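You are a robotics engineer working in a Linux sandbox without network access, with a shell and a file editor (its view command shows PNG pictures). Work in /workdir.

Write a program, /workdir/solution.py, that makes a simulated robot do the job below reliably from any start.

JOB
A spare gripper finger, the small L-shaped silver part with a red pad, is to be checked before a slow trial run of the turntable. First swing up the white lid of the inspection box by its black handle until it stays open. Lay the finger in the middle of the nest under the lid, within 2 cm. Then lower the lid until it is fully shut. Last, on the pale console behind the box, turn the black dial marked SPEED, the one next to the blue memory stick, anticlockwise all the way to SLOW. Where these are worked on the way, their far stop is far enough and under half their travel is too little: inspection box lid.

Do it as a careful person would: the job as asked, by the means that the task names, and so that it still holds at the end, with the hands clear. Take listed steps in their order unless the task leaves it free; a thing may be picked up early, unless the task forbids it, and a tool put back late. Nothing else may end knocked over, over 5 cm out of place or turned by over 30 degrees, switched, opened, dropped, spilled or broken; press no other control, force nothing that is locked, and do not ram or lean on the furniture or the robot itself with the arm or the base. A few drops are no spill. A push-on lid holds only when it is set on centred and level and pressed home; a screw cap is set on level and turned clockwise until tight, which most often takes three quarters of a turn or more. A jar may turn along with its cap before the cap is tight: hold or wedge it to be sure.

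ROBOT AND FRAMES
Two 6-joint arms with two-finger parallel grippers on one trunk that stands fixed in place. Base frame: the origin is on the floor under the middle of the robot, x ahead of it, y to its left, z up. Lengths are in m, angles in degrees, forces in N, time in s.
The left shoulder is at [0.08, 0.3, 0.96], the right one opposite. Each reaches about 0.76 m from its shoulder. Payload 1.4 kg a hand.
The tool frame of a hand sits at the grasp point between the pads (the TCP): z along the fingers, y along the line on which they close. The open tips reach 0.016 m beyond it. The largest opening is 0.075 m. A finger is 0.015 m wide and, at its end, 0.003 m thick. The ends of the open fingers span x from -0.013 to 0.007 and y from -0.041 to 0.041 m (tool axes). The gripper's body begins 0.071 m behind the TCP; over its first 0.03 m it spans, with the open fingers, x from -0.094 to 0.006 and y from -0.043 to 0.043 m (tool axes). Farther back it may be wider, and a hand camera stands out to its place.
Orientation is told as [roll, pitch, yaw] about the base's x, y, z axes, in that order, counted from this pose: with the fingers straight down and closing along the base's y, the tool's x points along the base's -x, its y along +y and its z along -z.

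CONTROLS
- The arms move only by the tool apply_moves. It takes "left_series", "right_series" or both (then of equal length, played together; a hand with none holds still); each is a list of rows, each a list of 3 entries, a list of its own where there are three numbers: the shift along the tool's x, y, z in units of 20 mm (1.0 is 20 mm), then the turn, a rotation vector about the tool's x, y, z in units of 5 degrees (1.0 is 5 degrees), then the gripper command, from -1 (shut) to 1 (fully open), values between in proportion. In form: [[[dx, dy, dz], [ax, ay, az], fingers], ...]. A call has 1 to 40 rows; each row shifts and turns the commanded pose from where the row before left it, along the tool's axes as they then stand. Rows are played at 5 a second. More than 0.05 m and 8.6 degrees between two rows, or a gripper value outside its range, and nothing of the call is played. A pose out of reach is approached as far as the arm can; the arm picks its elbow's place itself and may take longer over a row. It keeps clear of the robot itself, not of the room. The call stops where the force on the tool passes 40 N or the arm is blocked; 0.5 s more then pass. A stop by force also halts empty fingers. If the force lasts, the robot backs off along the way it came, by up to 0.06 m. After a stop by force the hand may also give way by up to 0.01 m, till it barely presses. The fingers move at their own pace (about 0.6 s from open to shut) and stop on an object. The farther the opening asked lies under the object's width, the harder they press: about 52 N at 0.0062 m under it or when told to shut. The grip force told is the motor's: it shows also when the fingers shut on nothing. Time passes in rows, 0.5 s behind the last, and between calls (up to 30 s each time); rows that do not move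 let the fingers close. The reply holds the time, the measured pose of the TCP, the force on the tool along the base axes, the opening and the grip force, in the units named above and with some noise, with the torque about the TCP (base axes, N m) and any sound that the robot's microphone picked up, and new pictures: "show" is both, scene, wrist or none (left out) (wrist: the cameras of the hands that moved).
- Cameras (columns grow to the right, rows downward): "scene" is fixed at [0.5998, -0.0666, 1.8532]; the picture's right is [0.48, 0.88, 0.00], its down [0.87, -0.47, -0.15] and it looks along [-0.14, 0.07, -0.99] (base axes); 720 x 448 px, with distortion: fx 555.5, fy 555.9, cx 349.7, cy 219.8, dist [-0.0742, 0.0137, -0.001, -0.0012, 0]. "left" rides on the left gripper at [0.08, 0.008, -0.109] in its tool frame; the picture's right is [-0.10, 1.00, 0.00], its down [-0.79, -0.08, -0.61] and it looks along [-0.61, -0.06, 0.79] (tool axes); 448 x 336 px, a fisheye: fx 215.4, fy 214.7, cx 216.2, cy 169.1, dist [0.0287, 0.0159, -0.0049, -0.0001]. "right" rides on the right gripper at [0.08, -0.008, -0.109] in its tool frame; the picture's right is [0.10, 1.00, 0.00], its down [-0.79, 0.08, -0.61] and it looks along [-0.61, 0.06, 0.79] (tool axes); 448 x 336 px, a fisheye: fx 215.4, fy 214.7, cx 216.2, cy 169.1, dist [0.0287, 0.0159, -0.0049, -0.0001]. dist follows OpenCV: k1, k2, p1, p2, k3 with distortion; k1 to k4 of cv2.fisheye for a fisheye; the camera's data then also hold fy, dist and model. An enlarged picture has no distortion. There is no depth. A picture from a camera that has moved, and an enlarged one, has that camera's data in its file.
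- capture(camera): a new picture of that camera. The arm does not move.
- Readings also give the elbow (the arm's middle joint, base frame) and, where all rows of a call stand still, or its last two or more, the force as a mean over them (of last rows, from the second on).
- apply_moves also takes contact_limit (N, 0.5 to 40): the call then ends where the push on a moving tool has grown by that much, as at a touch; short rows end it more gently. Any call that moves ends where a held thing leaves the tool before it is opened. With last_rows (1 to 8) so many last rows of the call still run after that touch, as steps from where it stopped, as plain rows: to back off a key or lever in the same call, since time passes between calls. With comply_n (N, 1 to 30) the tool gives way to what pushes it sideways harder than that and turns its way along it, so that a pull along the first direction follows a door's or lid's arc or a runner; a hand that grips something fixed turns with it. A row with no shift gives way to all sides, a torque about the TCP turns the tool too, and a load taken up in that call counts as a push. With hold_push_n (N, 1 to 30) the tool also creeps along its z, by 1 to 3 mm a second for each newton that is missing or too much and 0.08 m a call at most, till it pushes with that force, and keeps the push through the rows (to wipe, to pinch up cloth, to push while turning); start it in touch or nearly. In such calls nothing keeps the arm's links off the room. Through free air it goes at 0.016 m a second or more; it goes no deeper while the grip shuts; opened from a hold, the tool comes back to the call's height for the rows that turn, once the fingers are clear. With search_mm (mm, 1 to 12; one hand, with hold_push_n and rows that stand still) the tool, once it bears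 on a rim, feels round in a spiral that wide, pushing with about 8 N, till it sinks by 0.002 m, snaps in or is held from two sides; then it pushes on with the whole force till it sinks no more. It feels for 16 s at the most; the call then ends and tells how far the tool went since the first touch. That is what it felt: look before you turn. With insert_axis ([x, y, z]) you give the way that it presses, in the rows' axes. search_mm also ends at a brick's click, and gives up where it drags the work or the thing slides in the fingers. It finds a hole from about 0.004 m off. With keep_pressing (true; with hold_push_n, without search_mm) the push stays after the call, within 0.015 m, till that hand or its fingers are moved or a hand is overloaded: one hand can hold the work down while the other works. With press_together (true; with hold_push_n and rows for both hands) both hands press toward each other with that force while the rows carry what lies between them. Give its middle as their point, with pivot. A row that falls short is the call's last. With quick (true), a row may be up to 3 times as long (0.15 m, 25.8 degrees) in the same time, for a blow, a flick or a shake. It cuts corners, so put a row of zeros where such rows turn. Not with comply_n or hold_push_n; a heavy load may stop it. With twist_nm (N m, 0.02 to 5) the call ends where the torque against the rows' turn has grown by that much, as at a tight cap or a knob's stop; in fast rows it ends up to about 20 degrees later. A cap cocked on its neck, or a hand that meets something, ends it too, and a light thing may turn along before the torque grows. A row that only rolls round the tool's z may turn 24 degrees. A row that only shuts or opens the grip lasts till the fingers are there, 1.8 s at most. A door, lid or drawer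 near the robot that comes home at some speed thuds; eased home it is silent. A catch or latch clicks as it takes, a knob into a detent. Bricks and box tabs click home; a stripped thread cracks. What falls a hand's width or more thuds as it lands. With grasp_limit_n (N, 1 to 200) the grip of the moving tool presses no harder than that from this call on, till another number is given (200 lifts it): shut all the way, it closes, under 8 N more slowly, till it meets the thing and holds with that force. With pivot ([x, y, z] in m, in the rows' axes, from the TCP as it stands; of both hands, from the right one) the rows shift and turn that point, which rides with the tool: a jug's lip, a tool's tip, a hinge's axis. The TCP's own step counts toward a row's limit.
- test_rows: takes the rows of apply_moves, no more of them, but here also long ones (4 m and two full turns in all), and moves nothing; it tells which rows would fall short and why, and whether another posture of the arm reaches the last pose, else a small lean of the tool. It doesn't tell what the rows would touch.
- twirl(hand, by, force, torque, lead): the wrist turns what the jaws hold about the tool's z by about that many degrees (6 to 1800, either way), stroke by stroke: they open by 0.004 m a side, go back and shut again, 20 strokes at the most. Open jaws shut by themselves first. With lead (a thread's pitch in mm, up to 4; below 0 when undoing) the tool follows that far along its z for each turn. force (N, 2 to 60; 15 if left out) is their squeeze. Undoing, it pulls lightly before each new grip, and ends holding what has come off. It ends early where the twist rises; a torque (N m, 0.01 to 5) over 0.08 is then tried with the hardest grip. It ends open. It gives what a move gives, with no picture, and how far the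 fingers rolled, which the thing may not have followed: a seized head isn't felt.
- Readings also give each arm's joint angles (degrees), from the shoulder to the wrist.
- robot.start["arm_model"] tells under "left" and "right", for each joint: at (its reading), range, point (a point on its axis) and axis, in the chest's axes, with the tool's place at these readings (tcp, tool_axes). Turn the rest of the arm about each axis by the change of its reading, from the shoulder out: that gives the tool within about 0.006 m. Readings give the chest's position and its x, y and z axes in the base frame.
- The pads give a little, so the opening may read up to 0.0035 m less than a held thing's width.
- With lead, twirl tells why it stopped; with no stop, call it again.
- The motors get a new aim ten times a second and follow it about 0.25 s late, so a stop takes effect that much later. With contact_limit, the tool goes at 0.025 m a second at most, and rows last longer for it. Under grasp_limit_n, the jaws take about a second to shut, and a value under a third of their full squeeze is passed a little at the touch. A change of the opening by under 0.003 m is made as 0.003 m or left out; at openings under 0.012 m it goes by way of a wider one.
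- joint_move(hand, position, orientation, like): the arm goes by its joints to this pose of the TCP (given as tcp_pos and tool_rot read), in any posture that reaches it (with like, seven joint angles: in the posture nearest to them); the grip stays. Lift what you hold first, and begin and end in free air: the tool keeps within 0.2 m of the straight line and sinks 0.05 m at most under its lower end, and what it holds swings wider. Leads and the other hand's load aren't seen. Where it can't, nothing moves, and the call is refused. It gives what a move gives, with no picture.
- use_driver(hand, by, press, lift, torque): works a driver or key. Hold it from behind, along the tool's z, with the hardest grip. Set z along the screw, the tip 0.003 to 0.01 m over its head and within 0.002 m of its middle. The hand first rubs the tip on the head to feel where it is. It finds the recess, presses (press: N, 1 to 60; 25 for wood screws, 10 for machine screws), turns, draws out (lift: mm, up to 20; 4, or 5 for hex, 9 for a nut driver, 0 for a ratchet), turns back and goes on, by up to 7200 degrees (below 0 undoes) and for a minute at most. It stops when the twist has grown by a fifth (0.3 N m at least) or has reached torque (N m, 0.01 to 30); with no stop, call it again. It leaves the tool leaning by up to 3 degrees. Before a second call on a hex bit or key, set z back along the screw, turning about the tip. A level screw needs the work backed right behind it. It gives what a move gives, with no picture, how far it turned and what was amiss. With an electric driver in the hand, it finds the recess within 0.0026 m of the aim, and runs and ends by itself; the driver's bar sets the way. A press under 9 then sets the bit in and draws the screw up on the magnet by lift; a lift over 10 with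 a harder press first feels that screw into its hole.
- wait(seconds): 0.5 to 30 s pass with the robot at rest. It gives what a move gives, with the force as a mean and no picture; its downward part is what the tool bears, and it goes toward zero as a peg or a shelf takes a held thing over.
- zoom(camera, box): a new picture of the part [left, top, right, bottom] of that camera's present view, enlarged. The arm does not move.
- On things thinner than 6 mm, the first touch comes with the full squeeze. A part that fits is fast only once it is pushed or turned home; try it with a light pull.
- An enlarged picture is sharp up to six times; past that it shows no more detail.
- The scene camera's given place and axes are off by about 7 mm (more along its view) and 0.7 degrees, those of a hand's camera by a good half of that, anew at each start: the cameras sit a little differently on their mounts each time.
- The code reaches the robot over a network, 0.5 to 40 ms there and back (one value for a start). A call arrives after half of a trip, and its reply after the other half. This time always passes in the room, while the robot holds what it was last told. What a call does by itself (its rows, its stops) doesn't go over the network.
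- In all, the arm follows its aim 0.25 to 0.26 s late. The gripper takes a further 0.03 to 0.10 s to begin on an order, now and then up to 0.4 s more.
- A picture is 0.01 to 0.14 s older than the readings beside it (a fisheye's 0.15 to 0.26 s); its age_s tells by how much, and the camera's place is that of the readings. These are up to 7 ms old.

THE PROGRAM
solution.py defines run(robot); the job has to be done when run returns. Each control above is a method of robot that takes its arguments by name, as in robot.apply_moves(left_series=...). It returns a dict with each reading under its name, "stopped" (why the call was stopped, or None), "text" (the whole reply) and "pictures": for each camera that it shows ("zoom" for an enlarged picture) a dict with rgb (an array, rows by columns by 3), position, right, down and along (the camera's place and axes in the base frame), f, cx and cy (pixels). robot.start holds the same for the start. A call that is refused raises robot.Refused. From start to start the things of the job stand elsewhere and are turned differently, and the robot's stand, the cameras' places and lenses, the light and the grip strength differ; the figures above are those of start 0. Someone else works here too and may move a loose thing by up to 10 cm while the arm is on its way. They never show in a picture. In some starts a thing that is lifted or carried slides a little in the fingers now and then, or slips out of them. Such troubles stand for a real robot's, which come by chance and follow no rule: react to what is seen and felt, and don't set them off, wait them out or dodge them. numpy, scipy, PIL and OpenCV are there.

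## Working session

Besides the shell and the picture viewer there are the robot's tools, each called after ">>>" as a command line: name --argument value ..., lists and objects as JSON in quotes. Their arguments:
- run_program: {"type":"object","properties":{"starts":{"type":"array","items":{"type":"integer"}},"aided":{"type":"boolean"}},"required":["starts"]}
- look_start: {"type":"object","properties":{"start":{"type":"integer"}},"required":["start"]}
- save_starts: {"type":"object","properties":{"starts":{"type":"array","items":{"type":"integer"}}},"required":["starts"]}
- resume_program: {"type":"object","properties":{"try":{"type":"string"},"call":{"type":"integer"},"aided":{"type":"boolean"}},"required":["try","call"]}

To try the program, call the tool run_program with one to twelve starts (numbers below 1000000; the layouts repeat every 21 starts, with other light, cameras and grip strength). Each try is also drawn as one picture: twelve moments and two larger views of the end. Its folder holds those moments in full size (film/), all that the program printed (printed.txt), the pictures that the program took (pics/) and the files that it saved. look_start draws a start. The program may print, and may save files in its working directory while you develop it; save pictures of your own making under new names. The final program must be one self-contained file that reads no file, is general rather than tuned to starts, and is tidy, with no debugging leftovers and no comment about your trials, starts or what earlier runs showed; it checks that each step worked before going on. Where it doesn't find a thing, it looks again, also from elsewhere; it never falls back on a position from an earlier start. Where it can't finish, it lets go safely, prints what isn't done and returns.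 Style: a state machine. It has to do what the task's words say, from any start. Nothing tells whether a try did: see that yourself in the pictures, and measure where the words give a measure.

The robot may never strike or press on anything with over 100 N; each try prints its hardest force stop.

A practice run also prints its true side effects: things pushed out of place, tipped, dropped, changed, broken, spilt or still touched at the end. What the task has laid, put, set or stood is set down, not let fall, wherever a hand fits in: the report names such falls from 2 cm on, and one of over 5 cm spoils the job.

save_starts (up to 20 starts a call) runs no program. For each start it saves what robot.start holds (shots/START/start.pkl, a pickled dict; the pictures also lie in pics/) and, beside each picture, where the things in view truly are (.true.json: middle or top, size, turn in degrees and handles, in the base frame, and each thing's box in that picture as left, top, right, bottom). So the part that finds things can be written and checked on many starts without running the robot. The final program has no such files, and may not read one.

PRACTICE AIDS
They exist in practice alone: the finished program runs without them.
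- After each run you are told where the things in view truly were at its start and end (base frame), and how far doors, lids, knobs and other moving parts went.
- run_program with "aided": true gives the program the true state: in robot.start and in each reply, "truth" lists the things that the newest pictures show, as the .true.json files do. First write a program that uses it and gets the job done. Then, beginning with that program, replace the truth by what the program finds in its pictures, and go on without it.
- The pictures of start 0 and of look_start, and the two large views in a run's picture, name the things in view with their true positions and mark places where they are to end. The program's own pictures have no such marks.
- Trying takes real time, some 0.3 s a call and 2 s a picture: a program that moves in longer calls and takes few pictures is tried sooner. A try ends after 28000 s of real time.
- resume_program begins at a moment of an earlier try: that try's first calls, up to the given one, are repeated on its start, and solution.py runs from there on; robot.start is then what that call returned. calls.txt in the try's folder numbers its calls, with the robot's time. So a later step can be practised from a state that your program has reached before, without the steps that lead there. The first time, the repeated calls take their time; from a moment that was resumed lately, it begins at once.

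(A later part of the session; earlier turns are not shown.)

```bash
cd /workdir && cat src/e_find.py
```

```text
# ---------------------------------------------------------------- finding things

# How much of an outline has to be found for a fit to count, and for it to be beyond doubt.
FAIR_SHARE, SURE_SHARE = 0.26, 0.34

COLOUR_MARKS = [("orange", (-0.050, 0.087, 0.834)), ("blue", (-0.010, -0.211, 0.866)),
                ("blue", (-0.070, -0.322, 0.900)), ("green", (0.094, -0.211, 0.866)),
                ("red", (0.272, -0.211, 0.900)), ("red", (0.223, -0.322, 0.880))]


def flat_nudge(steps):
    """Poses for a stack of shifts along x and y and turns about z."""
    return nudge(np.c_[steps[:, :2], np.zeros((len(steps), 3)), steps[:, 2]])


def guess_cell(view):
    """The cell's pose from pairs of coloured controls, or None."""
    found = []
    for colour, mark in COLOUR_MARKS:
        middles, areas = view.spots(colour)
        largest = [k for k in np.argsort(-areas)[:8] if areas[k] >= 8]
        places = view.on_level(middles[largest], view.pose, mark[2])
        found += [(np.array(mark), place) for place in places if np.isfinite(place).all()]
    guesses = []
    for (mark_a, place_a), (mark_b, place_b) in combinations(found, 2):
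        drawn, seen = (mark_b - mark_a)[:2], (place_b - place_a)[:2]
        if np.linalg.norm(drawn) > 0.09 and abs(np.linalg.norm(seen) / np.linalg.norm(drawn) - 1) < 0.12:
            axes = rot("z", np.degrees(np.arctan2(seen[1], seen[0]) - np.arctan2(drawn[1], drawn[0])))
            cell = pose((place_a + place_b - axes @ (mark_a + mark_b)) / 2, axes)
            agreeing = {tuple(mark) for mark, place in found if np.linalg.norm(carry(cell, mark) - place) < 0.025}
            frame = inv(view.pose) @ cell
            match = Match(view, whole_outline(inv(frame)[:3, 3], 0.0), frame)
            guesses.append((len(agreeing) + 5 * match.scores(frame[None], 2.5)[0], cell))
    return max(guesses, key=lambda guess: guess[0])[1] if guesses else None


def fit_scene(view, cell, lid_angle):
    """Fit the cell to a view of the fixed camera. Returns the cell's pose, the camera's pose in
    the cell, and the share of the outline that was found."""
    def frames_of(steps):
        return nudge(steps[:, 3:]) @ inv(view.pose) @ cell @ flat_nudge(steps[:, :3])

    spread = [0.012, 0.012, 0.02, 0.004, 0.004, 0.010, 0.008, 0.008, 0.008]
    steps, share, _ = fit_outline(view, lambda eye: whole_outline(eye, lid_angle), frames_of, spread, 2.5, 700)
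    return cell @ flat_nudge(steps[None, :3])[0], inv(frames_of(steps[None])[0]), share


# The spare finger in its own frame: origin in its middle, x along its long leg toward the
# padded end, the foot toward -y.
FINGER_CORNERS = np.array([(-0.0275, -0.0148), (-0.0183, -0.0148), (-0.014, 0.0033), (0.0275, 0.0033),
                           (0.0275, 0.011), (0.0125, 0.015), (-0.0275, 0.015)])
FINGER_HOLES = [(-0.022, 0.0072), (-0.0228, -0.007)]
FINGER_HALF = 0.008
FINGER_PAD = np.array([0.017, 0.0018, 0.0])
FINGER_CORE = np.array([(x, 0.009, 0.0) for x in np.linspace(-0.015, 0.02, 8)] + [(-0.021, 0, 0), (-0.022, -0.011, 0)])
FINGER_BLOCKS = [block(-0.0275, 0.0275, 0.0033, 0.011, -FINGER_HALF, FINGER_HALF),
                 block(-0.0275, 0.0125, 0.0033, 0.015, -FINGER_HALF, FINGER_HALF),
                 block(-0.0275, -0.0183, -0.0148, 0.015, -FINGER_HALF, FINGER_HALF)]
FINGER_RIM = np.vstack([polygon(FINGER_CORNERS, z, spacing=0.002)[:, :3] for z in (-FINGER_HALF, FINGER_HALF)])
# The ways it can rest: on either flat side, on the back of its long leg, on the ends of both legs
# and on the back of its foot.
FINGER_RESTS = [np.eye(3), rot("x", 180), rot("x", -90), rot("zx", (-21.5, 90)), rot("y", -90)]


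def underside(finger):
    return carry(finger, FINGER_RIM)[:, 2].min()


def finger_outline(eye):
    near = FINGER_HALF * np.sign(eye[2])
    parts = [polygon(FINGER_CORNERS, near, spacing=0.003), polygon(FINGER_CORNERS, -near, weight=0.5, spacing=0.003),
             block_edges(0.008, 0.026, 0.0005, 0.0034, -0.006, 0.006, eye, dark=1, spacing=0.003)]
    parts += [edge((x, y, -FINGER_HALF), (x, y, FINGER_HALF), spacing=0.003) for x, y in FINGER_CORNERS[[0, 1, 3, 4, 6]]]
    parts += [circle(x, y, near, 0.002, dark=1, weight=1.5, count=8) for x, y in FINGER_HOLES]
    outline = np.vstack(parts)
    hidden = np.any([hidden_by(solid, eye, outline[:, :3], 0.0004) for solid in FINGER_BLOCKS], axis=0)
    return outline[~hidden]


def silvery(view, frames):
    """How far the finger's body is in view and grey at these poses in the camera's frame (0 to 1)."""
    pixels = view.pixels(carry(frames, FINGER_CORE))
    grey = np.minimum(sample(view.mask("grey"), pixels).mean(axis=-1) / 0.8, 1)
    return grey**2 * np.minimum(view.sees(pixels).mean(axis=-1) / 0.6, 1)


def jaw_outline():
    """The rims of the fully open jaws as their own hand's camera sees them, in the tool frame."""
    parts = []
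    for way in (-1, 1):
        rim = [(0.006, way * y, z) for y, z in ((0.0405, 0.015), (0.0453, -0.0114), (0.0594, -0.0448))]
        parts += [edge(a, b, (0, -way, 0), spacing=0.003) for a, b in zip(rim, rim[1:])]
        parts += [edge((-0.0085, way * 0.0375, 0.0103), (-0.0352, way * 0.0375, -0.0297), (0, way, 0), spacing=0.004),
                  edge((0.006, way * 0.0385, 0.0156), (0.006, way * 0.0402, 0.0156), (0, 0, -1))]
    return np.vstack(parts)


def fit_mount(view, in_tool):
    """How a hand's camera sits off its given pose in the tool frame, by the fully open jaws in its
    view, and the share of their outline that was found. It is farthest off along its view."""
    def fit_near(depth):
        guess = pose((0, 0, depth))
        steps, share, _ = fit_outline(view, lambda eye: jaw_outline(), lambda steps: inv(in_tool @ guess @ nudge(steps)),
                                      [0.003] * 3 + [0.005] * 3, tries=800)
        return guess @ nudge(steps), share

    return max(map(fit_near, np.linspace(-0.012, 0.012, 5)), key=lambda fit: fit[1])


def fit_lid(view, camera, expected):
    """The lid's angle in a view, or None. Other angles are tried if it isn't as expected."""
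    def fit_near(angle):
        steps, share, _ = fit_outline(view, lambda eye: lid_outline(eye, 0.0),
                                      lambda steps: inv(camera) @ lid_frame(angle + steps), [5.0], tries=60)
        return share, float(np.clip(angle + steps[0], 0, LID_TRAVEL))

    share, angle = fit_near(expected)
    if share < 0.3:
        share, angle = max([(share, angle)] + [fit_near(other) for other in np.linspace(0, LID_TRAVEL, 8)])
    note('   lid %.1f share %.2f' % (angle, share))  # DEBUG
    keep('lid', view, camera, angle, share)  # DEBUG
    return angle if share > 0.2 else None


def dial_frame(setting):
    """The dial's pose at a setting in degrees clockwise from SLOW; x is along its pointer."""
    return pose(DIAL, rot("z", SLOW_HEADING - setting))


def dial_outline(eye):
    top = DIAL_TOP - DIAL[2]
    return np.vstack([block_edges(-0.01875, 0.01875, -0.00425, 0.00425, -0.011, top, eye, 0.001, dark=1, spacing=0.002),
                      rectangle(0.004, 0.0175, -0.00115, 0.00115, top, dark=-1, weight=2.0, spacing=0.002)])


def fit_dial(view, camera):
    """The dial's setting in a view, or None."""
    def fit_near(setting):
        frame = inv(camera) @ dial_frame(setting)
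        steps, share, _ = fit_outline(view, dial_outline, lambda steps: frame @ flat_nudge(steps),
                                      [0.002, 0.002, 0.15], 2.5, 200)
        return share, setting - np.degrees(steps[2])

    share, setting = max(fit_near(setting) for setting in (0, 25, 50, 75, 100))
    note('   dial %.1f share %.2f' % (setting, share))  # DEBUG
    keep('dial', view, camera, setting, share)  # DEBUG
    return setting if share > 0.2 else None


def support_height(place):
    """Height of what a thing at this place in the cell rests on."""
    if (np.abs(place[:2] - NEST[:2]) < NEST_HALF).all():
        return NEST[2]
    if (np.abs(place[:2] - DISPLAY[:2]) < DISPLAY_HALF).all():
        return DISPLAY[2]
    return BASE_TOP if distance_to(solids(0.0)["base"], np.r_[place[:2], BENCH_TOP + 0.01]) < 0 else BENCH_TOP


def fit_finger(view, camera, guess, leaning=False):
    """Fit the finger's pose to a view, from a guess of it in the cell. Returns the pose and the
    share of its outline found. Only if it may be leaning on something can it tilt and rise freely."""
    def poses_of(steps):
        return pose(guess[:3, 3]) @ nudge(steps) @ pose(axes=guess[:3, :3])

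    spread = [0.005, 0.005, 0.005, 0.3, 0.3, 0.15] if leaning else [0.003, 0.003, 0.0015, 0.02, 0.02, 0.09]
    steps, share, _ = fit_outline(view, finger_outline, lambda steps: inv(camera) @ poses_of(steps), spread, 2.5,
                                  1200 if leaning else 250)
    return poses_of(steps), share * silvery(view, inv(camera) @ poses_of(steps))


def pad_places(view, camera):
    """Where the finger's pad may be: at the largest of the small red patches on the bench or the
    box, and anywhere over the box's display, which is red too, if something grey covers that."""
    middles, areas = view.spots("red")
    places = []
    for middle, area in sorted(zip(middles, areas), key=lambda spot: -spot[1]):
        if (np.abs(view.on_level(middle, camera, DISPLAY[2])[0] - DISPLAY)[:2] < DISPLAY_HALF).all():
            continue
        for height in (BENCH_TOP, NEST[2], BASE_TOP):
            place = view.on_level(middle, camera, height + FINGER_HALF)[0]
            if not np.isfinite(place).all() or abs(support_height(place) - height) > 0.003:
                continue
            size = area * (np.linalg.norm(place - camera[:3, 3]) / view.focal[0]) ** 2
            on_bench = -0.14 < place[0] < 0.45 and -0.17 < place[1] < 0.40
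            if size < 4e-4 and on_bench and distance_to(solids(0.0)["plates"], place) > 0:
                places.append(place)
    display = DISPLAY + [(x, y, 0.0) for x in np.linspace(-0.035, 0.035, 11) for y in (-0.007, 0.0, 0.007)]
    patches = display[:, None] + [(x, y, 0.0) for x, y in product((-0.003, 0.0, 0.003), repeat=2)]
    pixels = view.pixels(carry(inv(camera), patches))
    covered = (view.sees(pixels) & sample(view.mask("grey"), pixels)).all(axis=1).any()
    return places[:4] + (list(display + [0, 0, FINGER_HALF]) if covered else [])


def search_finger(view, camera, places):
    """The finger's pose with its pad at one of these places, and the share of its outline found."""
    guesses, shifts = [], pose([(x, y, 0) for x, y in product((-0.002, 0, 0.002), repeat=2)])
    for place, rest in product(places, FINGER_RESTS):
        height = support_height(place) - underside(pose(axes=rest))
        pad = place + (place - camera[:3, 3]) * (height + rest[2] @ FINGER_PAD - place[2]) / (place - camera[:3, 3])[2]
        for sector in range(0, 360, 30):
            axes = rot("z", sector + np.arange(-12, 13, 6.0)[:, None]) @ rest
            poses = (shifts[:, None] @ pose(pad - axes @ FINGER_PAD, axes)).reshape(-1, 4, 4)
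            frames = inv(camera) @ poses
            match = Match(view, finger_outline(inv(frames[22])[:3, 3]), frames[22])
            if len(match.places) > 40:
                scores = match.scores(frames, 2.0) * silvery(view, frames)
                guesses.append((scores.max(), poses[scores.argmax()]))
    best = [guess for _, guess in sorted(guesses, key=lambda guess: -guess[0])[:6]]
    finger, share = max((fit_finger(view, camera, guess) for guess in best), key=lambda fit: fit[1], default=(None, 0.0))
    if share < SURE_SHARE:
        leaning = [fit_finger(view, camera, guess, leaning=True) for guess in best]
        finger, share = max([(finger, share)] + [(fit, found - 0.05) for fit, found in leaning], key=lambda fit: fit[1])
    return finger, share
```

```bash
cd /workdir && cat src/f_hand.py src/g_plans.py
```

```text
# ---------------------------------------------------------------- one hand


class Trouble(Exception):
    """A step did not go as it should."""


def zoom_on(robot, name, view, camera, target, size):
    """A new, enlarged picture of that much of the cell around the target."""
    seen = carry(inv(camera), target)
    whole = np.array(view.blind.shape[::-1])
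    half = np.minimum(size / 2 * view.focal[0] / np.linalg.norm(seen) * whole / whole[1], whole / 2)
    middle = np.clip(view.pixels(seen), half, whole - half)
    box = np.rint(np.r_[middle - half, middle + half]).astype(int).tolist()
    tile = View(robot.zoom(camera=name, box=box)["pictures"]["zoom"])
    tile.pose = view.pose
    return tile


class Hand:
    """Moves one arm. Goals are true tool poses in the cell frame.

    Each joint's reading is off by a little. The hand's camera measures these offsets together
    with the cell's pose. Each joint also trails its aim by friction and play, so the aim leads it."""

    # How much the offsets (degrees) and the cell's pose (m, m, rad) seem to change between postures.
    DRIFT = np.diag([0.10, 0.15, 0.15, 0.25, 0.25, 0.3, 0.0003, 0.0003, 0.0005]) ** 2

    def __init__(self, robot, side):
        self.robot, self.side = robot, side
        self.note(robot.start)
        self.aim, self.trend, self.grip = self.tool, np.zeros(6), MAX_OPENING
        self.cell, self.first_doubt, self.doubt = None, None, None
        self.offsets, self.measured = np.zeros(6), False
        self.mount, self.mount_share = np.eye(4), 0.35
        self.field = View(robot.start["pictures"][side])
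        self.camera_in_tool = inv(self.tool) @ self.field.pose
        self.measure_mount(self.field)
        mask_own_hand(self.field, self.tool, MAX_OPENING)
        self.shunned = []  # postures that did not work out

    def note(self, reply):
        self.tool = pose(reply[f"{self.side}_tcp_pos"], rot("xyz", reply[f"{self.side}_tool_rot"]) @ DOWN)
        self.reading = solve_joints(self.side, self.tool)[0][0]
        self.opening = reply[f"{self.side}_opening"]
        self.reply = reply  # DEBUG

    def learn_cell(self, cell, error):
        """Start from a pose of the cell that is good to about that much (m, and as much in rad)."""
        self.cell = cell
        self.first_doubt = self.doubt = np.diag([0.7, 0.8, 1.0, 1.2, 1.3, 4.0, error, error, error]) ** 2

    @property
    def joints(self):
        return self.reading + self.offsets - PLAY * self.trend

    def where(self):
        return inv(self.cell) @ link_frames(self.side, self.joints)[3][0]

    def joints_for(self, goals):
        return solve_joints(self.side, self.cell @ goals, self.offsets)

    def gaps(self, joints, things, opening=None, spare_jaws=()):
        return clearance(self.side, joints, self.grip if opening is None else opening, self.cell, things, spare_jaws)

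    def play(self, aims, **options):
        """Send aims in the base frame as rows, and check that the hand has kept up with them."""
        rows, ends = [], [self.aim]
        for aim in aims:
            for end in line_between(ends[-1], aim, 0.045, 8.0):
                step = step_of(inv(ends[-1]) @ end)
                rows.append([(step[:3] / 0.02).tolist(), (np.degrees(step[3:]) / 5).tolist(),
                             2 * self.grip / MAX_OPENING - 1])
                ends.append(end)
        for first in range(0, len(rows), 40):
            reply = self.robot.apply_moves(**{f"{self.side}_series": rows[first:first + 40]}, **options)
            self.note(reply)
            self.aim = ends[min(first + 40, len(rows))]
            odd(self, reply, aims, first + 40 >= len(rows))  # DEBUG
            behind = np.linalg.norm(step_of(inv(self.aim) @ self.tool) * [1, 1, 1, 0.1, 0.1, 0.1])
            if reply["stopped"] or "out of reach" in reply["text"]:
                self.aim, self.trend = self.tool, np.zeros(6)
                if reply["stopped"] or behind > 0.02:
                    raise Trouble(f"the {self.side} arm stopped short ({reply['stopped'] or 'out of reach'})")
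                return

    def drive(self, way, free=True):
        """Follow joint angles. In free air, where the arm comes to rest tells where its aim lies."""
        aims, before = [], self.joints
        for joints in way:
            moving = np.abs(joints - before) > 0.05
            self.trend = np.where(moving, np.sign(joints - before), self.trend)
            before = np.where(moving, joints, before)
            aims.append(joints - self.offsets + (FRICTION + PLAY) * self.trend)
        self.play(link_frames(self.side, aims + aims[-1:])[3])
        if free:
            self.aim = link_frames(self.side, self.reading + FRICTION * self.trend)[3][0]

    def follow(self, goals, free=True):
        joints, spare = self.joints_for(goals)
        if spare.min() < -0.015:
            raise Trouble(f"the way is out of the {self.side} arm's reach")
        self.drive(joints, free)

    def slide_to(self, goal, step=0.01, free=True):
        self.follow(line_between(self.where(), goal, step, 4.0), free)

    def miss(self, goal):
        return np.linalg.norm(goal[:3, 3] - self.where()[:3, 3])

    def expect(self, goal, within):
        if self.miss(goal) > within:
            self.shunned.append(self.joints)
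            raise Trouble(f"something is in the {self.side} arm's way")

    def settle(self, goal):
        for _ in range(4):
            if self.miss(goal) > 0.002:
                self.slide_to(goal)
                note('      settle', ((self.where() - goal)[:3, 3] * 1000).round(1), self.reply[self.side + '_ft_force'])  # DEBUG

    def approach(self, goal):
        """Go straight to a goal between things, slowly at the end."""
        start = self.where()
        self.slide_to(start @ nudge(0.75 * step_of(inv(start) @ goal)))
        self.slide_to(goal, 0.005)
        note('      approach', ((self.where() - goal)[:3, 3] * 1000).round(1), self.reply[self.side + '_ft_force'])  # DEBUG
        if self.miss(goal) < 0.009:
            self.settle(goal)
        self.expect(goal, 0.006)

    def relax(self):
        """Take the strain off whatever the hand presses on."""
        self.trend = np.zeros(6)
        self.play([self.tool])

    def set_grip(self, opening, squeeze=None):
        self.grip = opening
        self.play([self.aim] * 2, **({} if squeeze is None else {"grasp_limit_n": squeeze}))

    def back_off(self):
        """Draw the hand back and up, in the plane between its jaws."""
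        here = self.where()
        self.slide_to(here @ pose(0.035 * unit([here[2, 0], 0.0, -1.0])))

    def fold(self, joints):
        """Go straight to a posture close to the trunk, without knowing the cell."""
        self.drive(np.linspace(self.joints, joints + self.offsets, 16)[1:])

    def route_to(self, goal, things):
        """Joint angles along a clear way to the goal's joint angles, slowing down at the end."""
        start, random = self.joints, np.random.default_rng(0)

        def spread_out(stops, step):
            legs = [np.linspace(a, b, 2 + int(np.abs((b - a) * [1.6, 1.6, 1.2, 1, 1, 0.8]).max() / step))[1:]
                    for a, b in zip(stops, stops[1:])]
            return np.vstack(legs)

        def judge(vias):
            vias = np.clip(vias, np.min([EASY_LOW, start, goal], axis=0), np.max([EASY_HIGH, start, goal], axis=0))
            way = spread_out([start, *vias, goal], 5.0)
            gaps = self.gaps(way, things)
            return 0.02 * len(way) + (np.maximum(0.03 - gaps, 0) ** 2).sum() / 0.015**2, gaps.min(), vias

        straight, at_ends = np.linspace(start, goal, 4)[1:3], self.gaps([start, goal], things).min()
        best = judge(straight)
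        if best[1] < 0.025:
            detours = [judge(vias + np.array([swing, -lift - bend / 2, bend, -bend / 2, 0, 0]))
                       for vias, swing, lift, bend in product((straight, [start, goal]), (-16, 0, 16), (4, 16), (0, 25))]
            for detour in sorted([best] + detours, key=lambda way: way[0])[:6]:
                for width in np.geomspace(12, 3, 60):
                    vias = detour[2] + width * random.standard_normal((2, 6)) * [0.7, 0.5, 1, 1, 1, 1]
                    detour = min(detour, judge(vias), key=lambda way: way[0])
                best = min(best, detour, key=lambda way: way[0])
                if best[1] > min(0.012, at_ends - 0.002):
                    break
        if best[1] < min(0.004, at_ends - 0.002):
            raise Trouble(f"no clear way for the {self.side} arm")
        way = spread_out([start, *best[2], goal], 5.0)
        return np.vstack([way[:-2], goal + np.linspace(1, 0, 7)[1:, None] ** 2 * (way[-3] - goal)])

    def travel(self, goal, things):
        self.drive(self.route_to(self.joints_for(goal)[0][0], things))
        note('      travel', ((self.where() - goal)[:3, 3] * 1000).round(1), (self.joints - self.joints_for(goal)[0][0]).round(1), self.trend)  # DEBUG
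        self.expect(goal, 0.018)

    def is_parked(self):
        return np.abs(self.reading - PARKED).max() < 3

    def park(self, things):
        self.grip = MAX_OPENING
        if not self.is_parked():
            self.drive(self.route_to(PARKED + self.offsets, things))
        if not self.is_parked():
            raise Trouble(f"something is in the {self.side} arm's way")

    def measure_mount(self, view):
        if self.opening > MAX_OPENING - 0.001:
            mount, share = fit_mount(view, inv(self.tool) @ view.pose)
            note('   mount', self.side, (mount[:3, 3] * 1000).round(1), '%.2f' % share)  # DEBUG
            if share > self.mount_share:
                self.mount, self.mount_share = mount, share

    def view(self):
        """A picture of the hand's camera, taken at rest, with the hand itself masked."""
        self.note(self.robot.wait(seconds=0.5))
        view = View(self.robot.capture(camera=self.side)["pictures"][self.side])
        self.measure_mount(view)
        view.pose = view.pose @ self.mount
        mask_own_hand(view, self.tool, self.opening)
        return view

    def zoom(self, view, target, size):
        tile = zoom_on(self.robot, self.side, view, self.camera(view), target, size)
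        mask_own_hand(tile, self.tool, self.opening)
        return tile

    def camera(self, view):
        """The true pose in the cell of the camera that has just taken this view."""
        return self.where() @ inv(self.tool) @ view.pose

    def measure(self, view, outline_at, thorough=False):
        """Correct the offsets by the edges in the view just taken, and tell whether that worked.
        A thorough measurement starts afresh if the view does not agree with the earlier ones."""
        from_tool = inv(view.pose) @ self.tool

        def frames_of(steps):
            tools = link_frames(self.side, self.joints + steps[:, :6])[3]
            return from_tool @ inv(tools) @ self.cell @ flat_nudge(steps[:, 6:])

        fits = [fit_outline(view, outline_at, frames_of, self.doubt + self.DRIFT, tries=800)]
        if thorough and (not self.measured or fits[0][1] < SURE_SHARE):
            fits.append(fit_outline(view, outline_at, frames_of, self.first_doubt, tries=3000))
        steps, share, doubt = fits[-1] if fits[-1][1] > fits[0][1] + 0.04 * self.measured else fits[0]
        keep('look', self.side, view, self.tool, self.joints, self.cell, steps, share, self.opening, frames_of(steps[None])[0], frames_of(0 * steps[None])[0], outline_at(inv(frames_of(steps[None])[0])[:3, 3]))  # DEBUG
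        before = self.where()  # DEBUG
        if share > FAIR_SHARE:
            self.offsets, self.cell = self.offsets + steps[:6], self.cell @ flat_nudge(steps[None, 6:])[0]
            self.doubt, self.measured = doubt, True
        note('   look', self.side, 'moved', ((self.where() - before)[:3, 3] * 1000).round(1), 'dq', self.offsets.round(1), 'share', [round(float(f[1]), 2) for f in fits], 'mount %.2f' % self.mount_share)  # DEBUG
        return share > FAIR_SHARE

    def look(self, outline_at):
        view = self.view()
        self.measure(view, outline_at)
        return view

    def choose(self, paths, costs, stages, wanted_gap=0.012, to_beat=np.inf):
        """The cheapest of some paths (paths, stages, 4, 4) that is in reach and clear.

        Each stage is (solids, opening, solids that the jaws may touch). Returns index and cost."""
        joints, spare = self.joints_for(paths)
        joints, spare = joints.reshape(len(paths), -1, 6), spare.reshape(len(paths), -1).min(axis=1)
        costs = np.where(spare > 0.004, costs + (np.maximum(0.022 - spare, 0) / 0.009) ** 2, np.inf)
        for posture in self.shunned:
            costs += 2 * np.exp(-(((joints - posture) / [8, 8, 12, 15, 15, 30]) ** 2).sum(axis=2)).max(axis=1)
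        best = (None, to_beat)
        order = np.argsort(costs)[:np.isfinite(costs).sum()]
        for first in range(0, min(len(order), 3000), 150):
            some = order[first:first + 150]
            if costs[some[0]] >= best[1]:
                break
            gap = np.min([self.gaps(joints[some, k], *stage) for k, stage in enumerate(stages)], axis=0)
            total = np.where(gap > 0, costs[some] + (2 * np.maximum(1 - gap / wanted_gap, 0)) ** 2, np.inf)
            if total.min() < best[1]:
                best = (some[total.argmin()], total.min())
        return best


# ---------------------------------------------------------------- choosing poses


def grid(*ranges):
    """All combinations of the values, as one column vector for each range."""
    return np.array(list(product(*ranges)), float).T[:, :, None]


def look_pose(hand, target, things, distance):
    """A clear pose from which the hand's camera has the target in the free part of its picture,
    and much of the cell beside it."""
    heading, pitch, roll, above, reach = grid(range(-90, 91, 15), (5, 20, 35, 50, 65), (-60, -30, 0, 30, 60),
                                              (10, 18, 26), (0.85, 1.0, 1.2))
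    axes = rot("z", heading) @ rot("y", -pitch) @ DOWN @ rot("z", roll)
    sight = axes @ hand.camera_in_tool[:3, :3] @ rot("x", above) @ [0, 0, 1]
    eyes = target - reach * distance * sight
    goals = pose(eyes - axes @ hand.camera_in_tool[:3, 3], axes)
    marks = cell_outline(np.array([0.0, 0.0, 2.0]), 0.0)[::5, :3]
    seen = hand.field.sees(hand.field.pixels(carry(inv(goals @ hand.camera_in_tool), marks)), 12)
    seen &= ~hidden_by(things["lid"], eyes, marks)
    costs = (4 * (1 + sight[:, 2]) + 4 * (1 - seen.mean(axis=1)) + np.abs(hand.joints_for(goals)[0][:, 4] - 90) / 90
             + (np.abs(above - 18) / 24 + np.abs(roll) / 200 + 2 * np.abs(reach - 1))[:, 0])
    costs += 2 * sum(hidden_by(things[name], eyes, [target], -0.012)[:, 0] for name in ("stick", "lid"))
    index, _ = hand.choose(goals[:, None], costs, [(things, MAX_OPENING, ())], 0.045)
    if index is None:
        raise Trouble(f"the {hand.side} hand has no place to look from")
    return goals[index]


HANDLE_OPENING = 0.038


def handle_pose(angle, along, pitch, lean_shut, lean_open, back=0.0):
    """The tool on the handle's bar at a lid angle, or drawn back from it.

    The jaws' plane holds the bar. The tool is pitched along it, and leans about it from one angle
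    at the shut lid to another at the open lid."""
    lean = rot("x", -(lean_shut + (lean_open - lean_shut) * angle / LID_TRAVEL))
    on_bar = carry(lid_frame(angle), HANDLE + along * np.array([1.0, 0.0, 0.0]))
    return pose(on_bar + lean @ [-0.4 * back, 0.0, back - 0.003], lean @ rot("y", -pitch) @ DOWN)


def plan_handle(hand):
    """How this hand best holds the handle through the lid's swing, and the cost of it. Jaws that
    reach over the handle's bend must lean with the lid, or they would jam on it."""
    holds = grid((-0.02, -0.01, 0.0, 0.01), range(15, 86, 5), range(-30, 41, 10), range(-95, -24, 10))
    along, pitch, lean_shut, lean_open = holds
    steps = [(0, 0.05), (0, 0), (30, 0), (60, 0), (LID_TRAVEL, 0), (LID_TRAVEL, 0.05)]
    paths = np.stack([handle_pose(angle, *holds, back) for angle, back in steps], axis=1)
    over_bend = (0.04 + along) / np.tan(np.radians(pitch)) - 0.010
    askew = np.maximum(np.abs(lean_shut), np.abs(lean_open + LID_TRAVEL))
    costs = ((pitch / 70) ** 2 + (askew / 60) ** 2 + (along / 0.03) ** 2
             + np.clip(1 - over_bend / 0.012, 0, 1.5) * (askew / 15) ** 2)
    stages = [(solids(angle), HANDLE_OPENING if angle in (0, LID_TRAVEL) else 0.01, ("handle",)) for angle, _ in steps]
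    index, cost = hand.choose(paths, costs[:, 0], stages, 0.014)
    return (None if index is None else holds[:, index, 0]), cost


# Where the finger can be pinched, in its own frame: place, closing axis, width, cost.
PINCHES = [((-0.0225, 0.0, 0.0), (0, 1, 0), 0.030, 0.0), ((0.002, 0.009, 0.0), (0, 1, 0), 0.012, 1.5),
           ((0.0, 0.007, 0.0), (1, 0, 0), 0.055, 2.0), ((-0.005, 0.009, 0.0), (0, 0, 1), 0.016, 0.0)]
TIP_CORNERS = np.array([(x, y, TIP) for x in (-0.006, 0.007) for y in (-0.004, 0.004)])
FLOORS = ("bench", "base")
HOVER, DRAW_HOVER = pose((0, 0, 0.055)), pose((0, 0, 0.035))
CARRY_HEIGHT = 0.841  # of the finger's underside, over the box


@dataclass
class Transfer:
    """How the finger goes into the nest: the tool where it takes it and where it lays it down."""
    take: np.ndarray
    lay: np.ndarray
    width: float
    opening: float
    cost: float


def plan_transfer(hand, finger):
    """The best way for this hand to bring the finger into the nest, and the cost of it."""
    bottom, takes = underside(finger), []
    for (place, axis, width, cost), flip, skew, pitch in product(
            PINCHES, (-90, 90), (0, -10, 10, -20, 20), (-15, 0, 10, 20, 25, 30, 35, 40, 43, 46, 49)):
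        closing = finger[:3, :3] @ axis
        if abs(closing[2]) < 0.5:
            axes = rot("z", np.degrees(np.arctan2(closing[1], closing[0])) + flip + skew) @ rot("y", -pitch) @ DOWN
            tcp = carry(finger, place) - axes @ [0, 0, 0.010]
            tcp[2] = max(bottom + 0.003, carry(finger, place)[2] - 0.005) - carry(pose(axes=axes), TIP_CORNERS)[:, 2].min()
            cost += (max(pitch, 25) / 40) ** 4 + (skew / 12) ** 2 + (closing[2] / 0.3) ** 2
            takes.append((pose(tcp, axes), width, cost, skew))
    best = None
    for width, margin in product({take[1] for take in takes}, (0.011, 0.006)):
        tools, _, costs, skews = (np.array(column) for column in zip(*[take for take in takes if take[1] == width]))
        index, heading, aside = grid(range(len(tools)), range(-80, 21, 10), (0.0, 0.004, 0.008))
        index = index[:, 0].astype(int)
        take, turn = tools[index], heading - np.degrees(np.arctan2(-tools[index, 0, 1:2], tools[index, 1, 1:2]))
        middle = NEST + aside * [0, 1, 0] + [0, 0, finger[2, 3] - bottom]
        lay = pose(middle, rot("z", turn)) @ pose(-finger[:3, 3]) @ take
        laid = pose(middle, rot("z", turn + skews[index, None]) @ finger[:3, :3])
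        to_pins = np.min([distance_to(solid, carry(inv(laid), PINS)).min(axis=1) for solid in FINGER_BLOCKS], axis=0)
        total = (costs[index] + (margin < 0.01) + 90 * aside[:, 0] + np.abs((turn[:, 0] + 180) % 360 - 180) / 200
                 + (np.maximum(0.014 - to_pins, 0) / 0.005) ** 2)
        opening, things = min(width + 2 * margin, MAX_OPENING), solids(LID_TRAVEL)
        stages = [(things, opening, FLOORS)] * 2 + [(things, min(width + 0.012, opening), FLOORS)] * 2
        k, cost = hand.choose(np.stack([HOVER @ take, take, HOVER @ lay, lay], axis=1), total, stages, 0.010,
                              np.inf if best is None else best.cost)
        if k is not None:
            best = Transfer(take[k], lay[k], width, opening, cost)
    return best, np.inf if best is None else best.cost


EASY_PLACE = np.array([0.05, 0.22])


def plan_draw(hand, finger):
    """How the shut jaws best come down behind the finger and sweep it along the bench toward a
    place where it is easy to take. Returns the tool's poses at both ends, and the cost."""
    stroke = np.r_[EASY_PLACE - finger[:2, 3], 0.0]
    way, across = unit(stroke), unit(np.cross([0, 0, 1], stroke))
    heading, pitch, roll, aside, behind = grid(range(-60, 61, 15), range(22, 71, 4), (-90, -70, -45, 0, 45, 70, 90),
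                                               np.linspace(-0.01, 0.01, 5), (0.012, 0.005, -0.003))
    rim = carry(finger, FINGER_RIM) - finger[:3, 3]
    rear = np.where(np.abs(rim @ across - aside) < 0.008, rim @ way, 0.03).min(axis=1, keepdims=True)
    axes = rot("z", heading) @ rot("y", -pitch) @ DOWN @ rot("z", roll)
    tips = carry(pose(axes=axes), TIP_CORNERS)
    places = finger[:3, 3] + aside * across + (rear - behind) * way - tips.mean(axis=1)
    places[:, 2] = BENCH_TOP + np.interp(pitch[:, 0], (50, 70), (0.005, 0.011)) - tips[:, :, 2].min(axis=1)
    starts = pose(places, axes)
    ends = pose(way * min(np.linalg.norm(stroke) + 0.01, 0.10)) @ starts
    costs = (pitch / 50) ** 2 + (aside / 0.01) ** 2 + (heading / 60) ** 2 + (roll / 120) ** 2 + ((0.012 - behind) / 0.005) ** 2
    stages = [(solids(LID_TRAVEL), 0.0, FLOORS)] * 4
    index, cost = hand.choose(np.stack([DRAW_HOVER @ starts, starts, (starts + ends) / 2, ends], axis=1), costs[:, 0], stages, 0.008)
    return (None if index is None else (starts[index], ends[index])), cost


def carry_path(start, end, below):
    """Tool poses that keep a held thing, whose underside is that far below the TCP, low over
    the bench and just clear of the box."""
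    step = step_of(pose(axes=end[:3, :3] @ start[:3, :3].T))
    share = np.linspace(0, 1, 2 + int(max(np.linalg.norm(end[:3, 3] - start[:3, 3]) / 0.012, np.linalg.norm(step) / 0.08)))
    places = start[:3, 3] + share[:, None] * (end[:3, 3] - start[:3, 3])
    things, low = solids(0.0), np.c_[places[:, :2], np.full(len(places), BENCH_TOP)]
    near = np.min([distance_to(things[name], low) for name in ("base", "screws", "plates")], axis=0)
    places[:, 2] = below + np.interp(np.minimum.accumulate(near), [0.055, 0.085], [CARRY_HEIGHT, BENCH_TOP + 0.015])
    return pose(places, nudge(share[:, None] * step)[:, :3, :3] @ start[:3, :3])


DIAL_OPENING = 0.028
DIAL_HOVER = 0.028


def dial_pose(setting, pitch_mid, pitch_slow, lean_mid, lean_slow, back=0.0):
    """The tool on the dial's bar at a setting, or drawn back from it. It is pitched along the bar
    and leans about it, by angles that change between the middle setting and SLOW."""
    share = setting / 50
    leaning = rot("z", SLOW_HEADING - setting) @ rot("x", lean_slow + (lean_mid - lean_slow) * share)
    axes = leaning @ rot("y", -pitch_slow - (pitch_mid - pitch_slow) * share) @ DOWN
    return pose(DIAL - axes @ [0, 0, 0.009] + leaning @ [0, 0, 0.002 + back], axes)


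def plan_dial(hand, setting):
    """How this hand best turns the dial to SLOW, and the cost of it. Where its wrist is short of
    room it comes down askew, so that the closing jaws turn the dial the first part of the way."""
    skew, *hold = grid(range(0, 21, 5), range(10, 56, 5), range(20, 51, 5), range(-10, 41, 5), (-5, 0, 5))
    start = np.maximum(setting - skew, 0)
    steps = [(start, DIAL_HOVER), (start, 0), (start / 2, 0), (0 * start - 8, 0), (0 * start, DIAL_HOVER)]
    paths = np.stack([dial_pose(angle, *hold, back) for angle, back in steps], axis=1)
    costs = sum((value / scale) ** 2 for value, scale in zip(
        (skew, hold[0], hold[0] - hold[1], hold[2], hold[3]), (14, 50, 25, 20, 10)))
    things = {name: solid for name, solid in solids(0.0).items() if name != "dial"}
    stages = [(things, opening, ("console",)) for opening in (DIAL_OPENING, DIAL_OPENING, 0.009, 0.009, DIAL_OPENING)]
    index, cost = hand.choose(paths, costs[:, 0], stages)
    return (None if index is None else np.r_[start[index], [values[index, 0] for values in hold]]), cost
```

```bash
cd /workdir && cat src/h_job.py; cat tools/debug.py
```

```text
# ---------------------------------------------------------------- the job


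class State(Enum):
    SURVEY = "find the inspection box and the console"
    OPEN_LID = "swing the lid open"
    FIND_FINGER = "find the spare finger"
    DRAW_FINGER = "draw the finger within reach"
    TAKE_FINGER = "pick up the finger"
    LAY_FINGER = "lay the finger in the nest"
    SHUT_LID = "shut the lid"
    TURN_DIAL = "turn the SPEED dial to SLOW"
    CLEAR = "take the hands clear"
    DONE = "done"


SEARCH_PLACES = np.array([(x, y, BENCH_TOP) for x in np.arange(-0.12, 0.30, 0.02) for y in np.arange(-0.04, 0.38, 0.02)])
SEARCH_TARGETS = np.array([(0.0, 0.06, BENCH_TOP), (-0.04, 0.26, BENCH_TOP), (0.16, 0.24, BENCH_TOP)])
AWKWARD = 5.0  # cost of a grasp beyond which the finger is first drawn to a better place


class Job:
    """Each state has a method of its name, which checks its own work and returns the next state."""

    def __init__(self, robot):
        self.robot = robot
        self.hands = [Hand(robot, side) for side in SIGN]
        self.scene, self.scene_camera = View(robot.start["pictures"]["scene"]), None
        self.lid, self.finger, self.finger_share, self.draws_left = 0.0, None, 0.0, 4
        self.carrier, self.transfer, self.below = None, None, 0.0

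    def things(self):
        things = solids(self.lid)
        if self.finger is not None:
            things["finger"] = block(-0.028, 0.028, -0.015, 0.015, -FINGER_HALF, FINGER_HALF, self.finger)
        return things

    def outline(self, eye):
        return whole_outline(eye, self.lid)

    def fixed_outline(self, eye):
        return cell_outline(eye, self.lid)

    def park(self, but=None):
        for hand in self.hands:
            if hand is not but:
                hand.park(self.things())

    def best_hand(self, planner):
        """The hand that does a step best. The other one is taken out of its way."""
        hand = min(self.hands, key=lambda hand: planner(hand)[1])
        self.park(but=hand)
        return hand

    def plan(self, hand, planner):
        plan, _ = planner(hand)
        note('  plan', hand.side, _, desc_plan(plan))  # DEBUG
        if plan is None:
            raise Trouble("it is out of reach")
        return plan

    def inspect(self, hand, target, distance, finder, places=3):
        """Bring the hand's camera over the target and measure the hand there, from one place after
        another, until the finder makes something of the view. Returns that, or None."""
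        hand.grip = MAX_OPENING
        for _ in range(places):
            hand.travel(look_pose(hand, target, self.things(), distance), self.things())
            view = hand.view()
            found = finder(view) if hand.measure(view, self.fixed_outline, thorough=True) else None
            if found is not None:
                return found
            hand.shunned.append(hand.joints)
        return None

    def calibrate(self, hand):
        """Measure a hand at the box, where there is most to see, before it works elsewhere."""
        if not hand.measured and self.inspect(hand, HINGE, 0.24, lambda view: view) is None:
            raise Trouble(f"the {hand.side} camera does not make out the box")

    # -------- the cell

    def cell_in_scene(self):
        guess = guess_cell(self.scene)
        cell, camera, share = (None, None, 0.0) if guess is None else fit_scene(self.scene, guess, self.lid)
        note('  scene share %.2f' % share)  # DEBUG
        if share > FAIR_SHARE:
            self.scene_camera = camera
            for hand in self.hands:
                hand.learn_cell(cell, 0.009)
        return share > FAIR_SHARE

    def cell_from_hand(self, hand, heading):
        hand.fold(LOOKOUT + [heading, 0, 0, 0, 0, 0])
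        view = hand.view()
        guess = guess_cell(view)
        if guess is not None:
            hand.learn_cell(guess, 0.03)
            if hand.measure(view, self.outline, thorough=True):
                next(other for other in self.hands if other is not hand).learn_cell(hand.cell, 0.02)
        hand.fold(PARKED)
        return hand.measured

    def survey(self):
        if self.cell_in_scene():
            return State.OPEN_LID
        for hand in self.hands:
            hand.fold(PARKED)
        self.scene = View(self.robot.capture(camera="scene")["pictures"]["scene"])
        if self.cell_in_scene() or any(self.cell_from_hand(hand, heading) for heading in (20, -30) for hand in self.hands):
            return State.OPEN_LID
        raise Trouble("they are nowhere in view")

    # -------- the lid

    def measure_lid(self, hand):
        target = carry(lid_frame(self.lid), [0.0, 0.0, 0.855])
        angle = self.inspect(hand, target, 0.22, lambda view: fit_lid(view, hand.camera(view), self.lid))
        if angle is None:
            raise Trouble("the lid is not in view")
        self.lid = angle

    def lead_lid(self, hand, hold, goal):
        """Lead the handle ever more slowly toward one end of its travel, and on until it stops."""
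        way = np.sign(goal - LID_TRAVEL / 2)
        angles = goal - way * np.r_[np.arange(92, 19, -4), np.arange(17, 8, -2), np.arange(8, 4, -0.5), np.arange(4, -2.1, -0.25)]
        legs = [angles[way * (angles - self.lid) > 0]]
        legs += [goal + way * (beyond + np.linspace(0.25, 2.5, 10)) for beyond in (2.0, 4.5, 7.0)]
        for leg in legs:
            before = lid_angle_at(hand.where()[:3, 3])
            hand.follow(handle_pose(leg[:, None], *hold), free=False)
            log(hand, 'swung %.1f cmd %.1f' % (lid_angle_at(hand.where()[:3, 3]), leg[-1]))  # DEBUG
            if way * (lid_angle_at(hand.where()[:3, 3]) - before) < 0.9:
                break

    def swing_lid(self, hand, goal):
        hold = self.plan(hand, plan_handle)
        hand.grip = HANDLE_OPENING
        hand.travel(handle_pose(self.lid, *hold, 0.05), self.things())
        hand.look(self.outline)
        hand.approach(handle_pose(self.lid, *hold))
        log(hand, 'at handle')  # DEBUG
        hand.set_grip(0.0, 18)
        log(hand, 'handle')  # DEBUG
        if not 0.006 < hand.opening < 0.018:
            raise Trouble("the jaws missed the handle")
        try:
            self.lead_lid(hand, hold, goal)
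        finally:
            self.lid = float(np.clip(lid_angle_at(hand.where()[:3, 3]), 0, LID_TRAVEL))
        hand.relax()
        hand.set_grip(HANDLE_OPENING)
        hand.slide_to(handle_pose(self.lid, *hold, 0.055))

    def set_lid(self, goal, within):
        hand = self.best_hand(plan_handle)
        self.measure_lid(hand)
        if abs(self.lid - goal) > within:
            self.swing_lid(hand, goal)
            self.measure_lid(hand)
        if abs(self.lid - goal) > within:
            raise Trouble(f"the lid stays at {self.lid:.0f} degrees")

    def open_lid(self):
        self.set_lid(LID_TRAVEL, 9.0)
        return State.FIND_FINGER

    def shut_lid(self):
        self.set_lid(0.0, 1.5)
        return State.TURN_DIAL

    # -------- the finger

    def search(self, view, camera, zoom, near):
        """Go through enlarged parts of a view, from a likely place outward, until the finger is
        seen beyond doubt. Returns its pose or None; the best sighting so far is kept."""
        places = SEARCH_PLACES[np.argsort(np.linalg.norm(SEARCH_PLACES - near, axis=1))]
        places = places[view.sees(view.pixels(carry(inv(camera), places)))]
        while len(places):
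            tile = zoom(places[0], 0.21)
            finger, share = search_finger(tile, camera, pad_places(tile, camera))
            keep('tile', tile, camera, finger, share)  # DEBUG
            note('   tile', places[0].round(2), 'share %.2f' % share, None if finger is None else desc_finger(finger))  # DEBUG
            if share > self.finger_share:
                self.finger, self.finger_share = finger, share
            if share > SURE_SHARE:
                return finger
            places = places[1:][~tile.sees(tile.pixels(carry(inv(camera), places[1:])), 50)]
        return None

    def search_scene(self, near):
        self.search(self.scene, self.scene_camera, lambda place, size: zoom_on(
            self.robot, "scene", self.scene, self.scene_camera, place, size), near)

    def search_with_hand(self, hand, near):
        self.calibrate(hand)
        self.inspect(hand, near, 0.22, lambda view: self.search(
            view, hand.camera(view), lambda place, size: hand.zoom(view, place, size), near), 1)

    def find_finger(self):
        near = np.r_[EASY_PLACE, BENCH_TOP] if self.finger is None else self.finger[:3, 3]
        self.park()
        self.finger, self.finger_share = None, FAIR_SHARE
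        if self.scene_camera is not None:
            self.search_scene(near)
        for target in (near if self.finger is None else self.finger[:3, 3], *SEARCH_TARGETS):
            if self.finger_share <= SURE_SHARE:
                self.search_with_hand(self.hands[0], target)
        if self.finger is None:
            raise Trouble("it is nowhere in view")
        return State.SHUT_LID if np.linalg.norm(self.finger[:2, 3] - NEST[:2]) < 0.014 else State.TAKE_FINGER

    def hover(self, hand, goal):
        """Go to a pose over the finger and look closely at it. Returns the shift and the turn
        about the vertical that bring what was planned to where it is now seen."""
        hand.travel(goal, self.things())
        view = hand.look(self.outline)
        tile = hand.zoom(view, self.finger[:3, 3], 0.11)
        finger, share = fit_finger(tile, hand.camera(view), self.finger)
        keep('close', tile, hand.camera(view), finger, share)  # DEBUG
        note('   close share %.2f' % share, desc_finger(finger))  # DEBUG
        if share < FAIR_SHARE:
            raise Trouble("the finger is no longer where it was")
        turn = step_of(finger @ inv(self.finger)) * [0, 0, 0, 0, 0, 1]
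        change, self.finger = pose(finger[:3, 3]) @ nudge(turn) @ pose(-self.finger[:3, 3]), finger
        return change

    def draw_finger(self):
        hand = self.best_hand(lambda hand: plan_draw(hand, self.finger))
        self.draws_left -= 1
        start, end = self.plan(hand, lambda hand: plan_draw(hand, self.finger))
        hand.grip = 0.0
        shift = pose((self.hover(hand, DRAW_HOVER @ start) @ start - start)[:3, 3] * [1, 1, 0])
        hand.settle(shift @ DRAW_HOVER @ start)
        start, end = pose((0, 0, -0.004)) @ shift @ np.array([start, end])
        hand.slide_to(start, 0.004, free=False)
        log(hand, 'down')  # DEBUG
        hand.follow(line_between(start, end, 0.004), free=False)
        log(hand, 'drawn')  # DEBUG
        self.finger = end @ inv(start) @ self.finger
        hand.slide_to(DRAW_HOVER @ hand.where())
        return State.FIND_FINGER

    def take_finger(self):
        hand = self.best_hand(lambda hand: plan_transfer(hand, self.finger))
        self.calibrate(hand)
        transfer, cost = plan_transfer(hand, self.finger)
        note('  plan', hand.side, cost, desc_plan(transfer))  # DEBUG
        place = self.finger[:3, 3]
        can_draw = self.draws_left and support_height(place) == BENCH_TOP and np.linalg.norm(place[:2] - EASY_PLACE) > 0.03
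        if cost > AWKWARD and can_draw:
            return State.DRAW_FINGER
        if transfer is None:
            raise Trouble("it is out of reach")
        hand.grip = transfer.opening
        transfer.take = self.hover(hand, HOVER @ transfer.take) @ transfer.take
        hand.approach(transfer.take)
        log(hand, 'at finger')  # DEBUG
        hand.set_grip(0.0, 30)
        log(hand, 'gripped')  # DEBUG
        if abs(hand.opening - transfer.width) > 0.005:
            raise Trouble("the jaws missed the finger")
        self.carrier, self.transfer = hand, transfer
        self.below = hand.where()[2, 3] - underside(self.finger)
        return State.LAY_FINGER

    def lay_finger(self):
        hand, transfer = self.carrier, self.transfer
        in_hand = inv(hand.where()) @ self.finger
        lay = transfer.lay @ inv(transfer.take) @ hand.where()
        path = carry_path(hand.where(), lay, self.below)
        try:
            hand.slide_to(path[0])
            log(hand, 'lifted')  # DEBUG
            hand.follow(path[1:])
            log(hand, 'carried')  # DEBUG
        finally:
            self.finger = hand.where() @ in_hand
        if abs(hand.opening - transfer.width) > 0.007:
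            raise Trouble("the finger slipped out of the jaws")
        hand.look(self.outline)
        hand.settle(path[-1])
        hand.slide_to(pose((0, 0, -0.003)) @ lay, 0.004, free=False)
        log(hand, 'down')  # DEBUG
        self.carrier, self.finger = None, lay @ in_hand
        hand.set_grip(min(hand.opening + 0.012, MAX_OPENING))
        hand.slide_to(HOVER @ hand.where())
        return State.FIND_FINGER

    # -------- the dial

    def measure_dial(self, hand):
        setting = self.inspect(hand, DIAL, 0.2, lambda view: fit_dial(hand.zoom(view, DIAL, 0.08), hand.camera(view)))
        if setting is None:
            raise Trouble("the dial is not in view")
        return setting

    def twist_dial(self, hand, setting):
        start, *hold = self.plan(hand, lambda hand: plan_dial(hand, setting))
        hand.grip = DIAL_OPENING
        hand.travel(dial_pose(start, *hold, DIAL_HOVER), self.things())
        hand.look(self.outline)
        hand.approach(dial_pose(start, *hold))
        log(hand, 'at dial')  # DEBUG
        hand.set_grip(0.0, 15)
        log(hand, 'gripped')  # DEBUG
        if not 0.004 < hand.opening < 0.02:
            raise Trouble("the jaws missed the dial")
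        hand.follow(dial_pose(np.linspace(start, -6, 20)[1:, None], *hold), free=False)
        log(hand, 'turned')  # DEBUG
        hand.relax()
        hand.set_grip(DIAL_OPENING)
        hand.slide_to(dial_pose(0, *hold, DIAL_HOVER))

    def turn_dial(self):
        hand = self.best_hand(lambda hand: plan_dial(hand, 50))
        setting = self.measure_dial(hand)
        if setting > 3:
            self.twist_dial(hand, setting)
            setting = self.measure_dial(hand)
        if setting > 3:
            raise Trouble(f"the dial stays {setting:.0f} degrees short of SLOW")
        return State.CLEAR

    # -------- the end

    def clear(self):
        self.park()
        return State.DONE

    def let_go(self):
        """Set down what is carried, open the jaws and draw the hands back."""
        for hand in self.hands:
            if hand.cell is None or hand.is_parked():
                continue
            if hand is self.carrier and hand.opening > 0.006:
                down = hand.where()
                down[2, 3] = max(map(support_height, carry(self.finger, FINGER_RIM))) + self.below
                with suppress(Trouble):
                    hand.slide_to(down, 0.004, free=False)
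            with suppress(Trouble):
                hand.relax()
            with suppress(Trouble):
                if hand.grip == 0:
                    hand.set_grip(min(hand.opening + 0.018, MAX_OPENING))
                hand.back_off()
        self.carrier = None


RETRY = {State.DRAW_FINGER: State.FIND_FINGER, State.TAKE_FINGER: State.FIND_FINGER, State.LAY_FINGER: State.FIND_FINGER}
TASKS = (State.OPEN_LID, State.LAY_FINGER, State.SHUT_LID, State.TURN_DIAL, State.CLEAR)
MOST_FAILURES, MOST_STEPS = 5, 60


def run(robot):
    job, state, failures = Job(robot), State.SURVEY, Counter()
    for _ in range(MOST_STEPS):
        note(state.name, job.hands[0].reply['clock'], job.hands[1].reply['clock'])  # DEBUG
        try:
            state = getattr(job, state.name.lower())()
        except (Trouble, robot.Refused) as trouble:
            print(f"Could not {state.value}: {trouble}.")
            note('TROUBLE', trouble)  # DEBUG
            job.let_go()
            failures[state] += 1
            if failures[state] == MOST_FAILURES:
                break
            state = RETRY.get(state, state)
        if state is State.DONE:
            return
    job.let_go()
    with suppress(Trouble):
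        job.park()
    steps = list(State)
    print("Not done:", "; ".join(task.value for task in TASKS if steps.index(task) >= steps.index(state)))

import pickle, copy
KEPT=[];LINES=[];np.set_printoptions(suppress=True,linewidth=200)
def note(*a): LINES.append(' '.join(str(x) for x in a))
def keep(*a):
    b=[]
    for x in a:
        if isinstance(x,View):
            x=dict(x.__dict__,_slopes={},_masks={},half=1)
        b.append(x)
    KEPT.append(b)
def unkeep(d):
    v=View.__new__(View);v.__dict__.update(d);v._slopes={};v._masks={};v.centre=v.centre-0.5*("half" not in d);return v
def dump():
    pickle.dump(KEPT,open('kept.pkl','wb'));open('log.txt','w').write('\n'.join(LINES)+'\n')
def desc(T):
    R=T[:3,:3];return 'hd %.0f pitch %.0f'%(np.degrees(np.arctan2(-R[0,1],R[1,1])),np.degrees(np.arcsin(-R[2,0])))
def desc_finger(F): return '%s yaw %.0f up %.0f'%((F[:3,3]*1000).round(1),np.degrees(np.arctan2(F[1,0],F[0,0])),F[2,2])
def desc_plan(p):
    if p is None or isinstance(p,np.ndarray): return p
    if isinstance(p,tuple): return [(T[:3,3].round(3),T[:3,2].round(2)) for T in p]
    return (p.width,p.opening,desc(p.take),desc(p.lay))
def log(h,tag):
    W=h.where();r=h.reply
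    note('  ',tag,'t',r.get('clock'),'at',(W[:3,3]*1000).round(1),desc(W),'aim-tool',((h.aim-h.tool)[:3,3]*1000).round(0),'F',r[h.side+'_ft_force'],'T',r[h.side+'_wrist_torque'],'open',h.opening,'gf',r[h.side+'_grasp_force'],[l for l in r['text'].split('\n') if 'sound' in l or 'heard' in l])
def odd(h,r,aims,last):
    d=step_of(inv(h.aim)@h.tool);far=last and (np.linalg.norm(d[:3])>0.025 or np.linalg.norm(d[3:])>0.12)
    extra=[l for l in r['text'].split('\n') if not l.startswith(('clock','left_','right_','chest','heard')) and 'joints allow' not in l]
    if 'thud' in r['text']: note('THUD',r['clock'])
    if far or any(l not in SEEN for l in extra):
        SEEN.update(extra);note('ODD' if far else 'TEXT',h.side,r['clock'],extra,(d[:3]*1000).round(),np.degrees(d[3:]).round(),h.reading.round())
    if far: note(solve_joints(h.side,np.array(aims))[0].round()[::6])
SEEN=set()
_run=run
def run(robot):
    try: _run(robot)
    except Exception:
        import traceback;note(traceback.format_exc());raise
    finally: dump()
```

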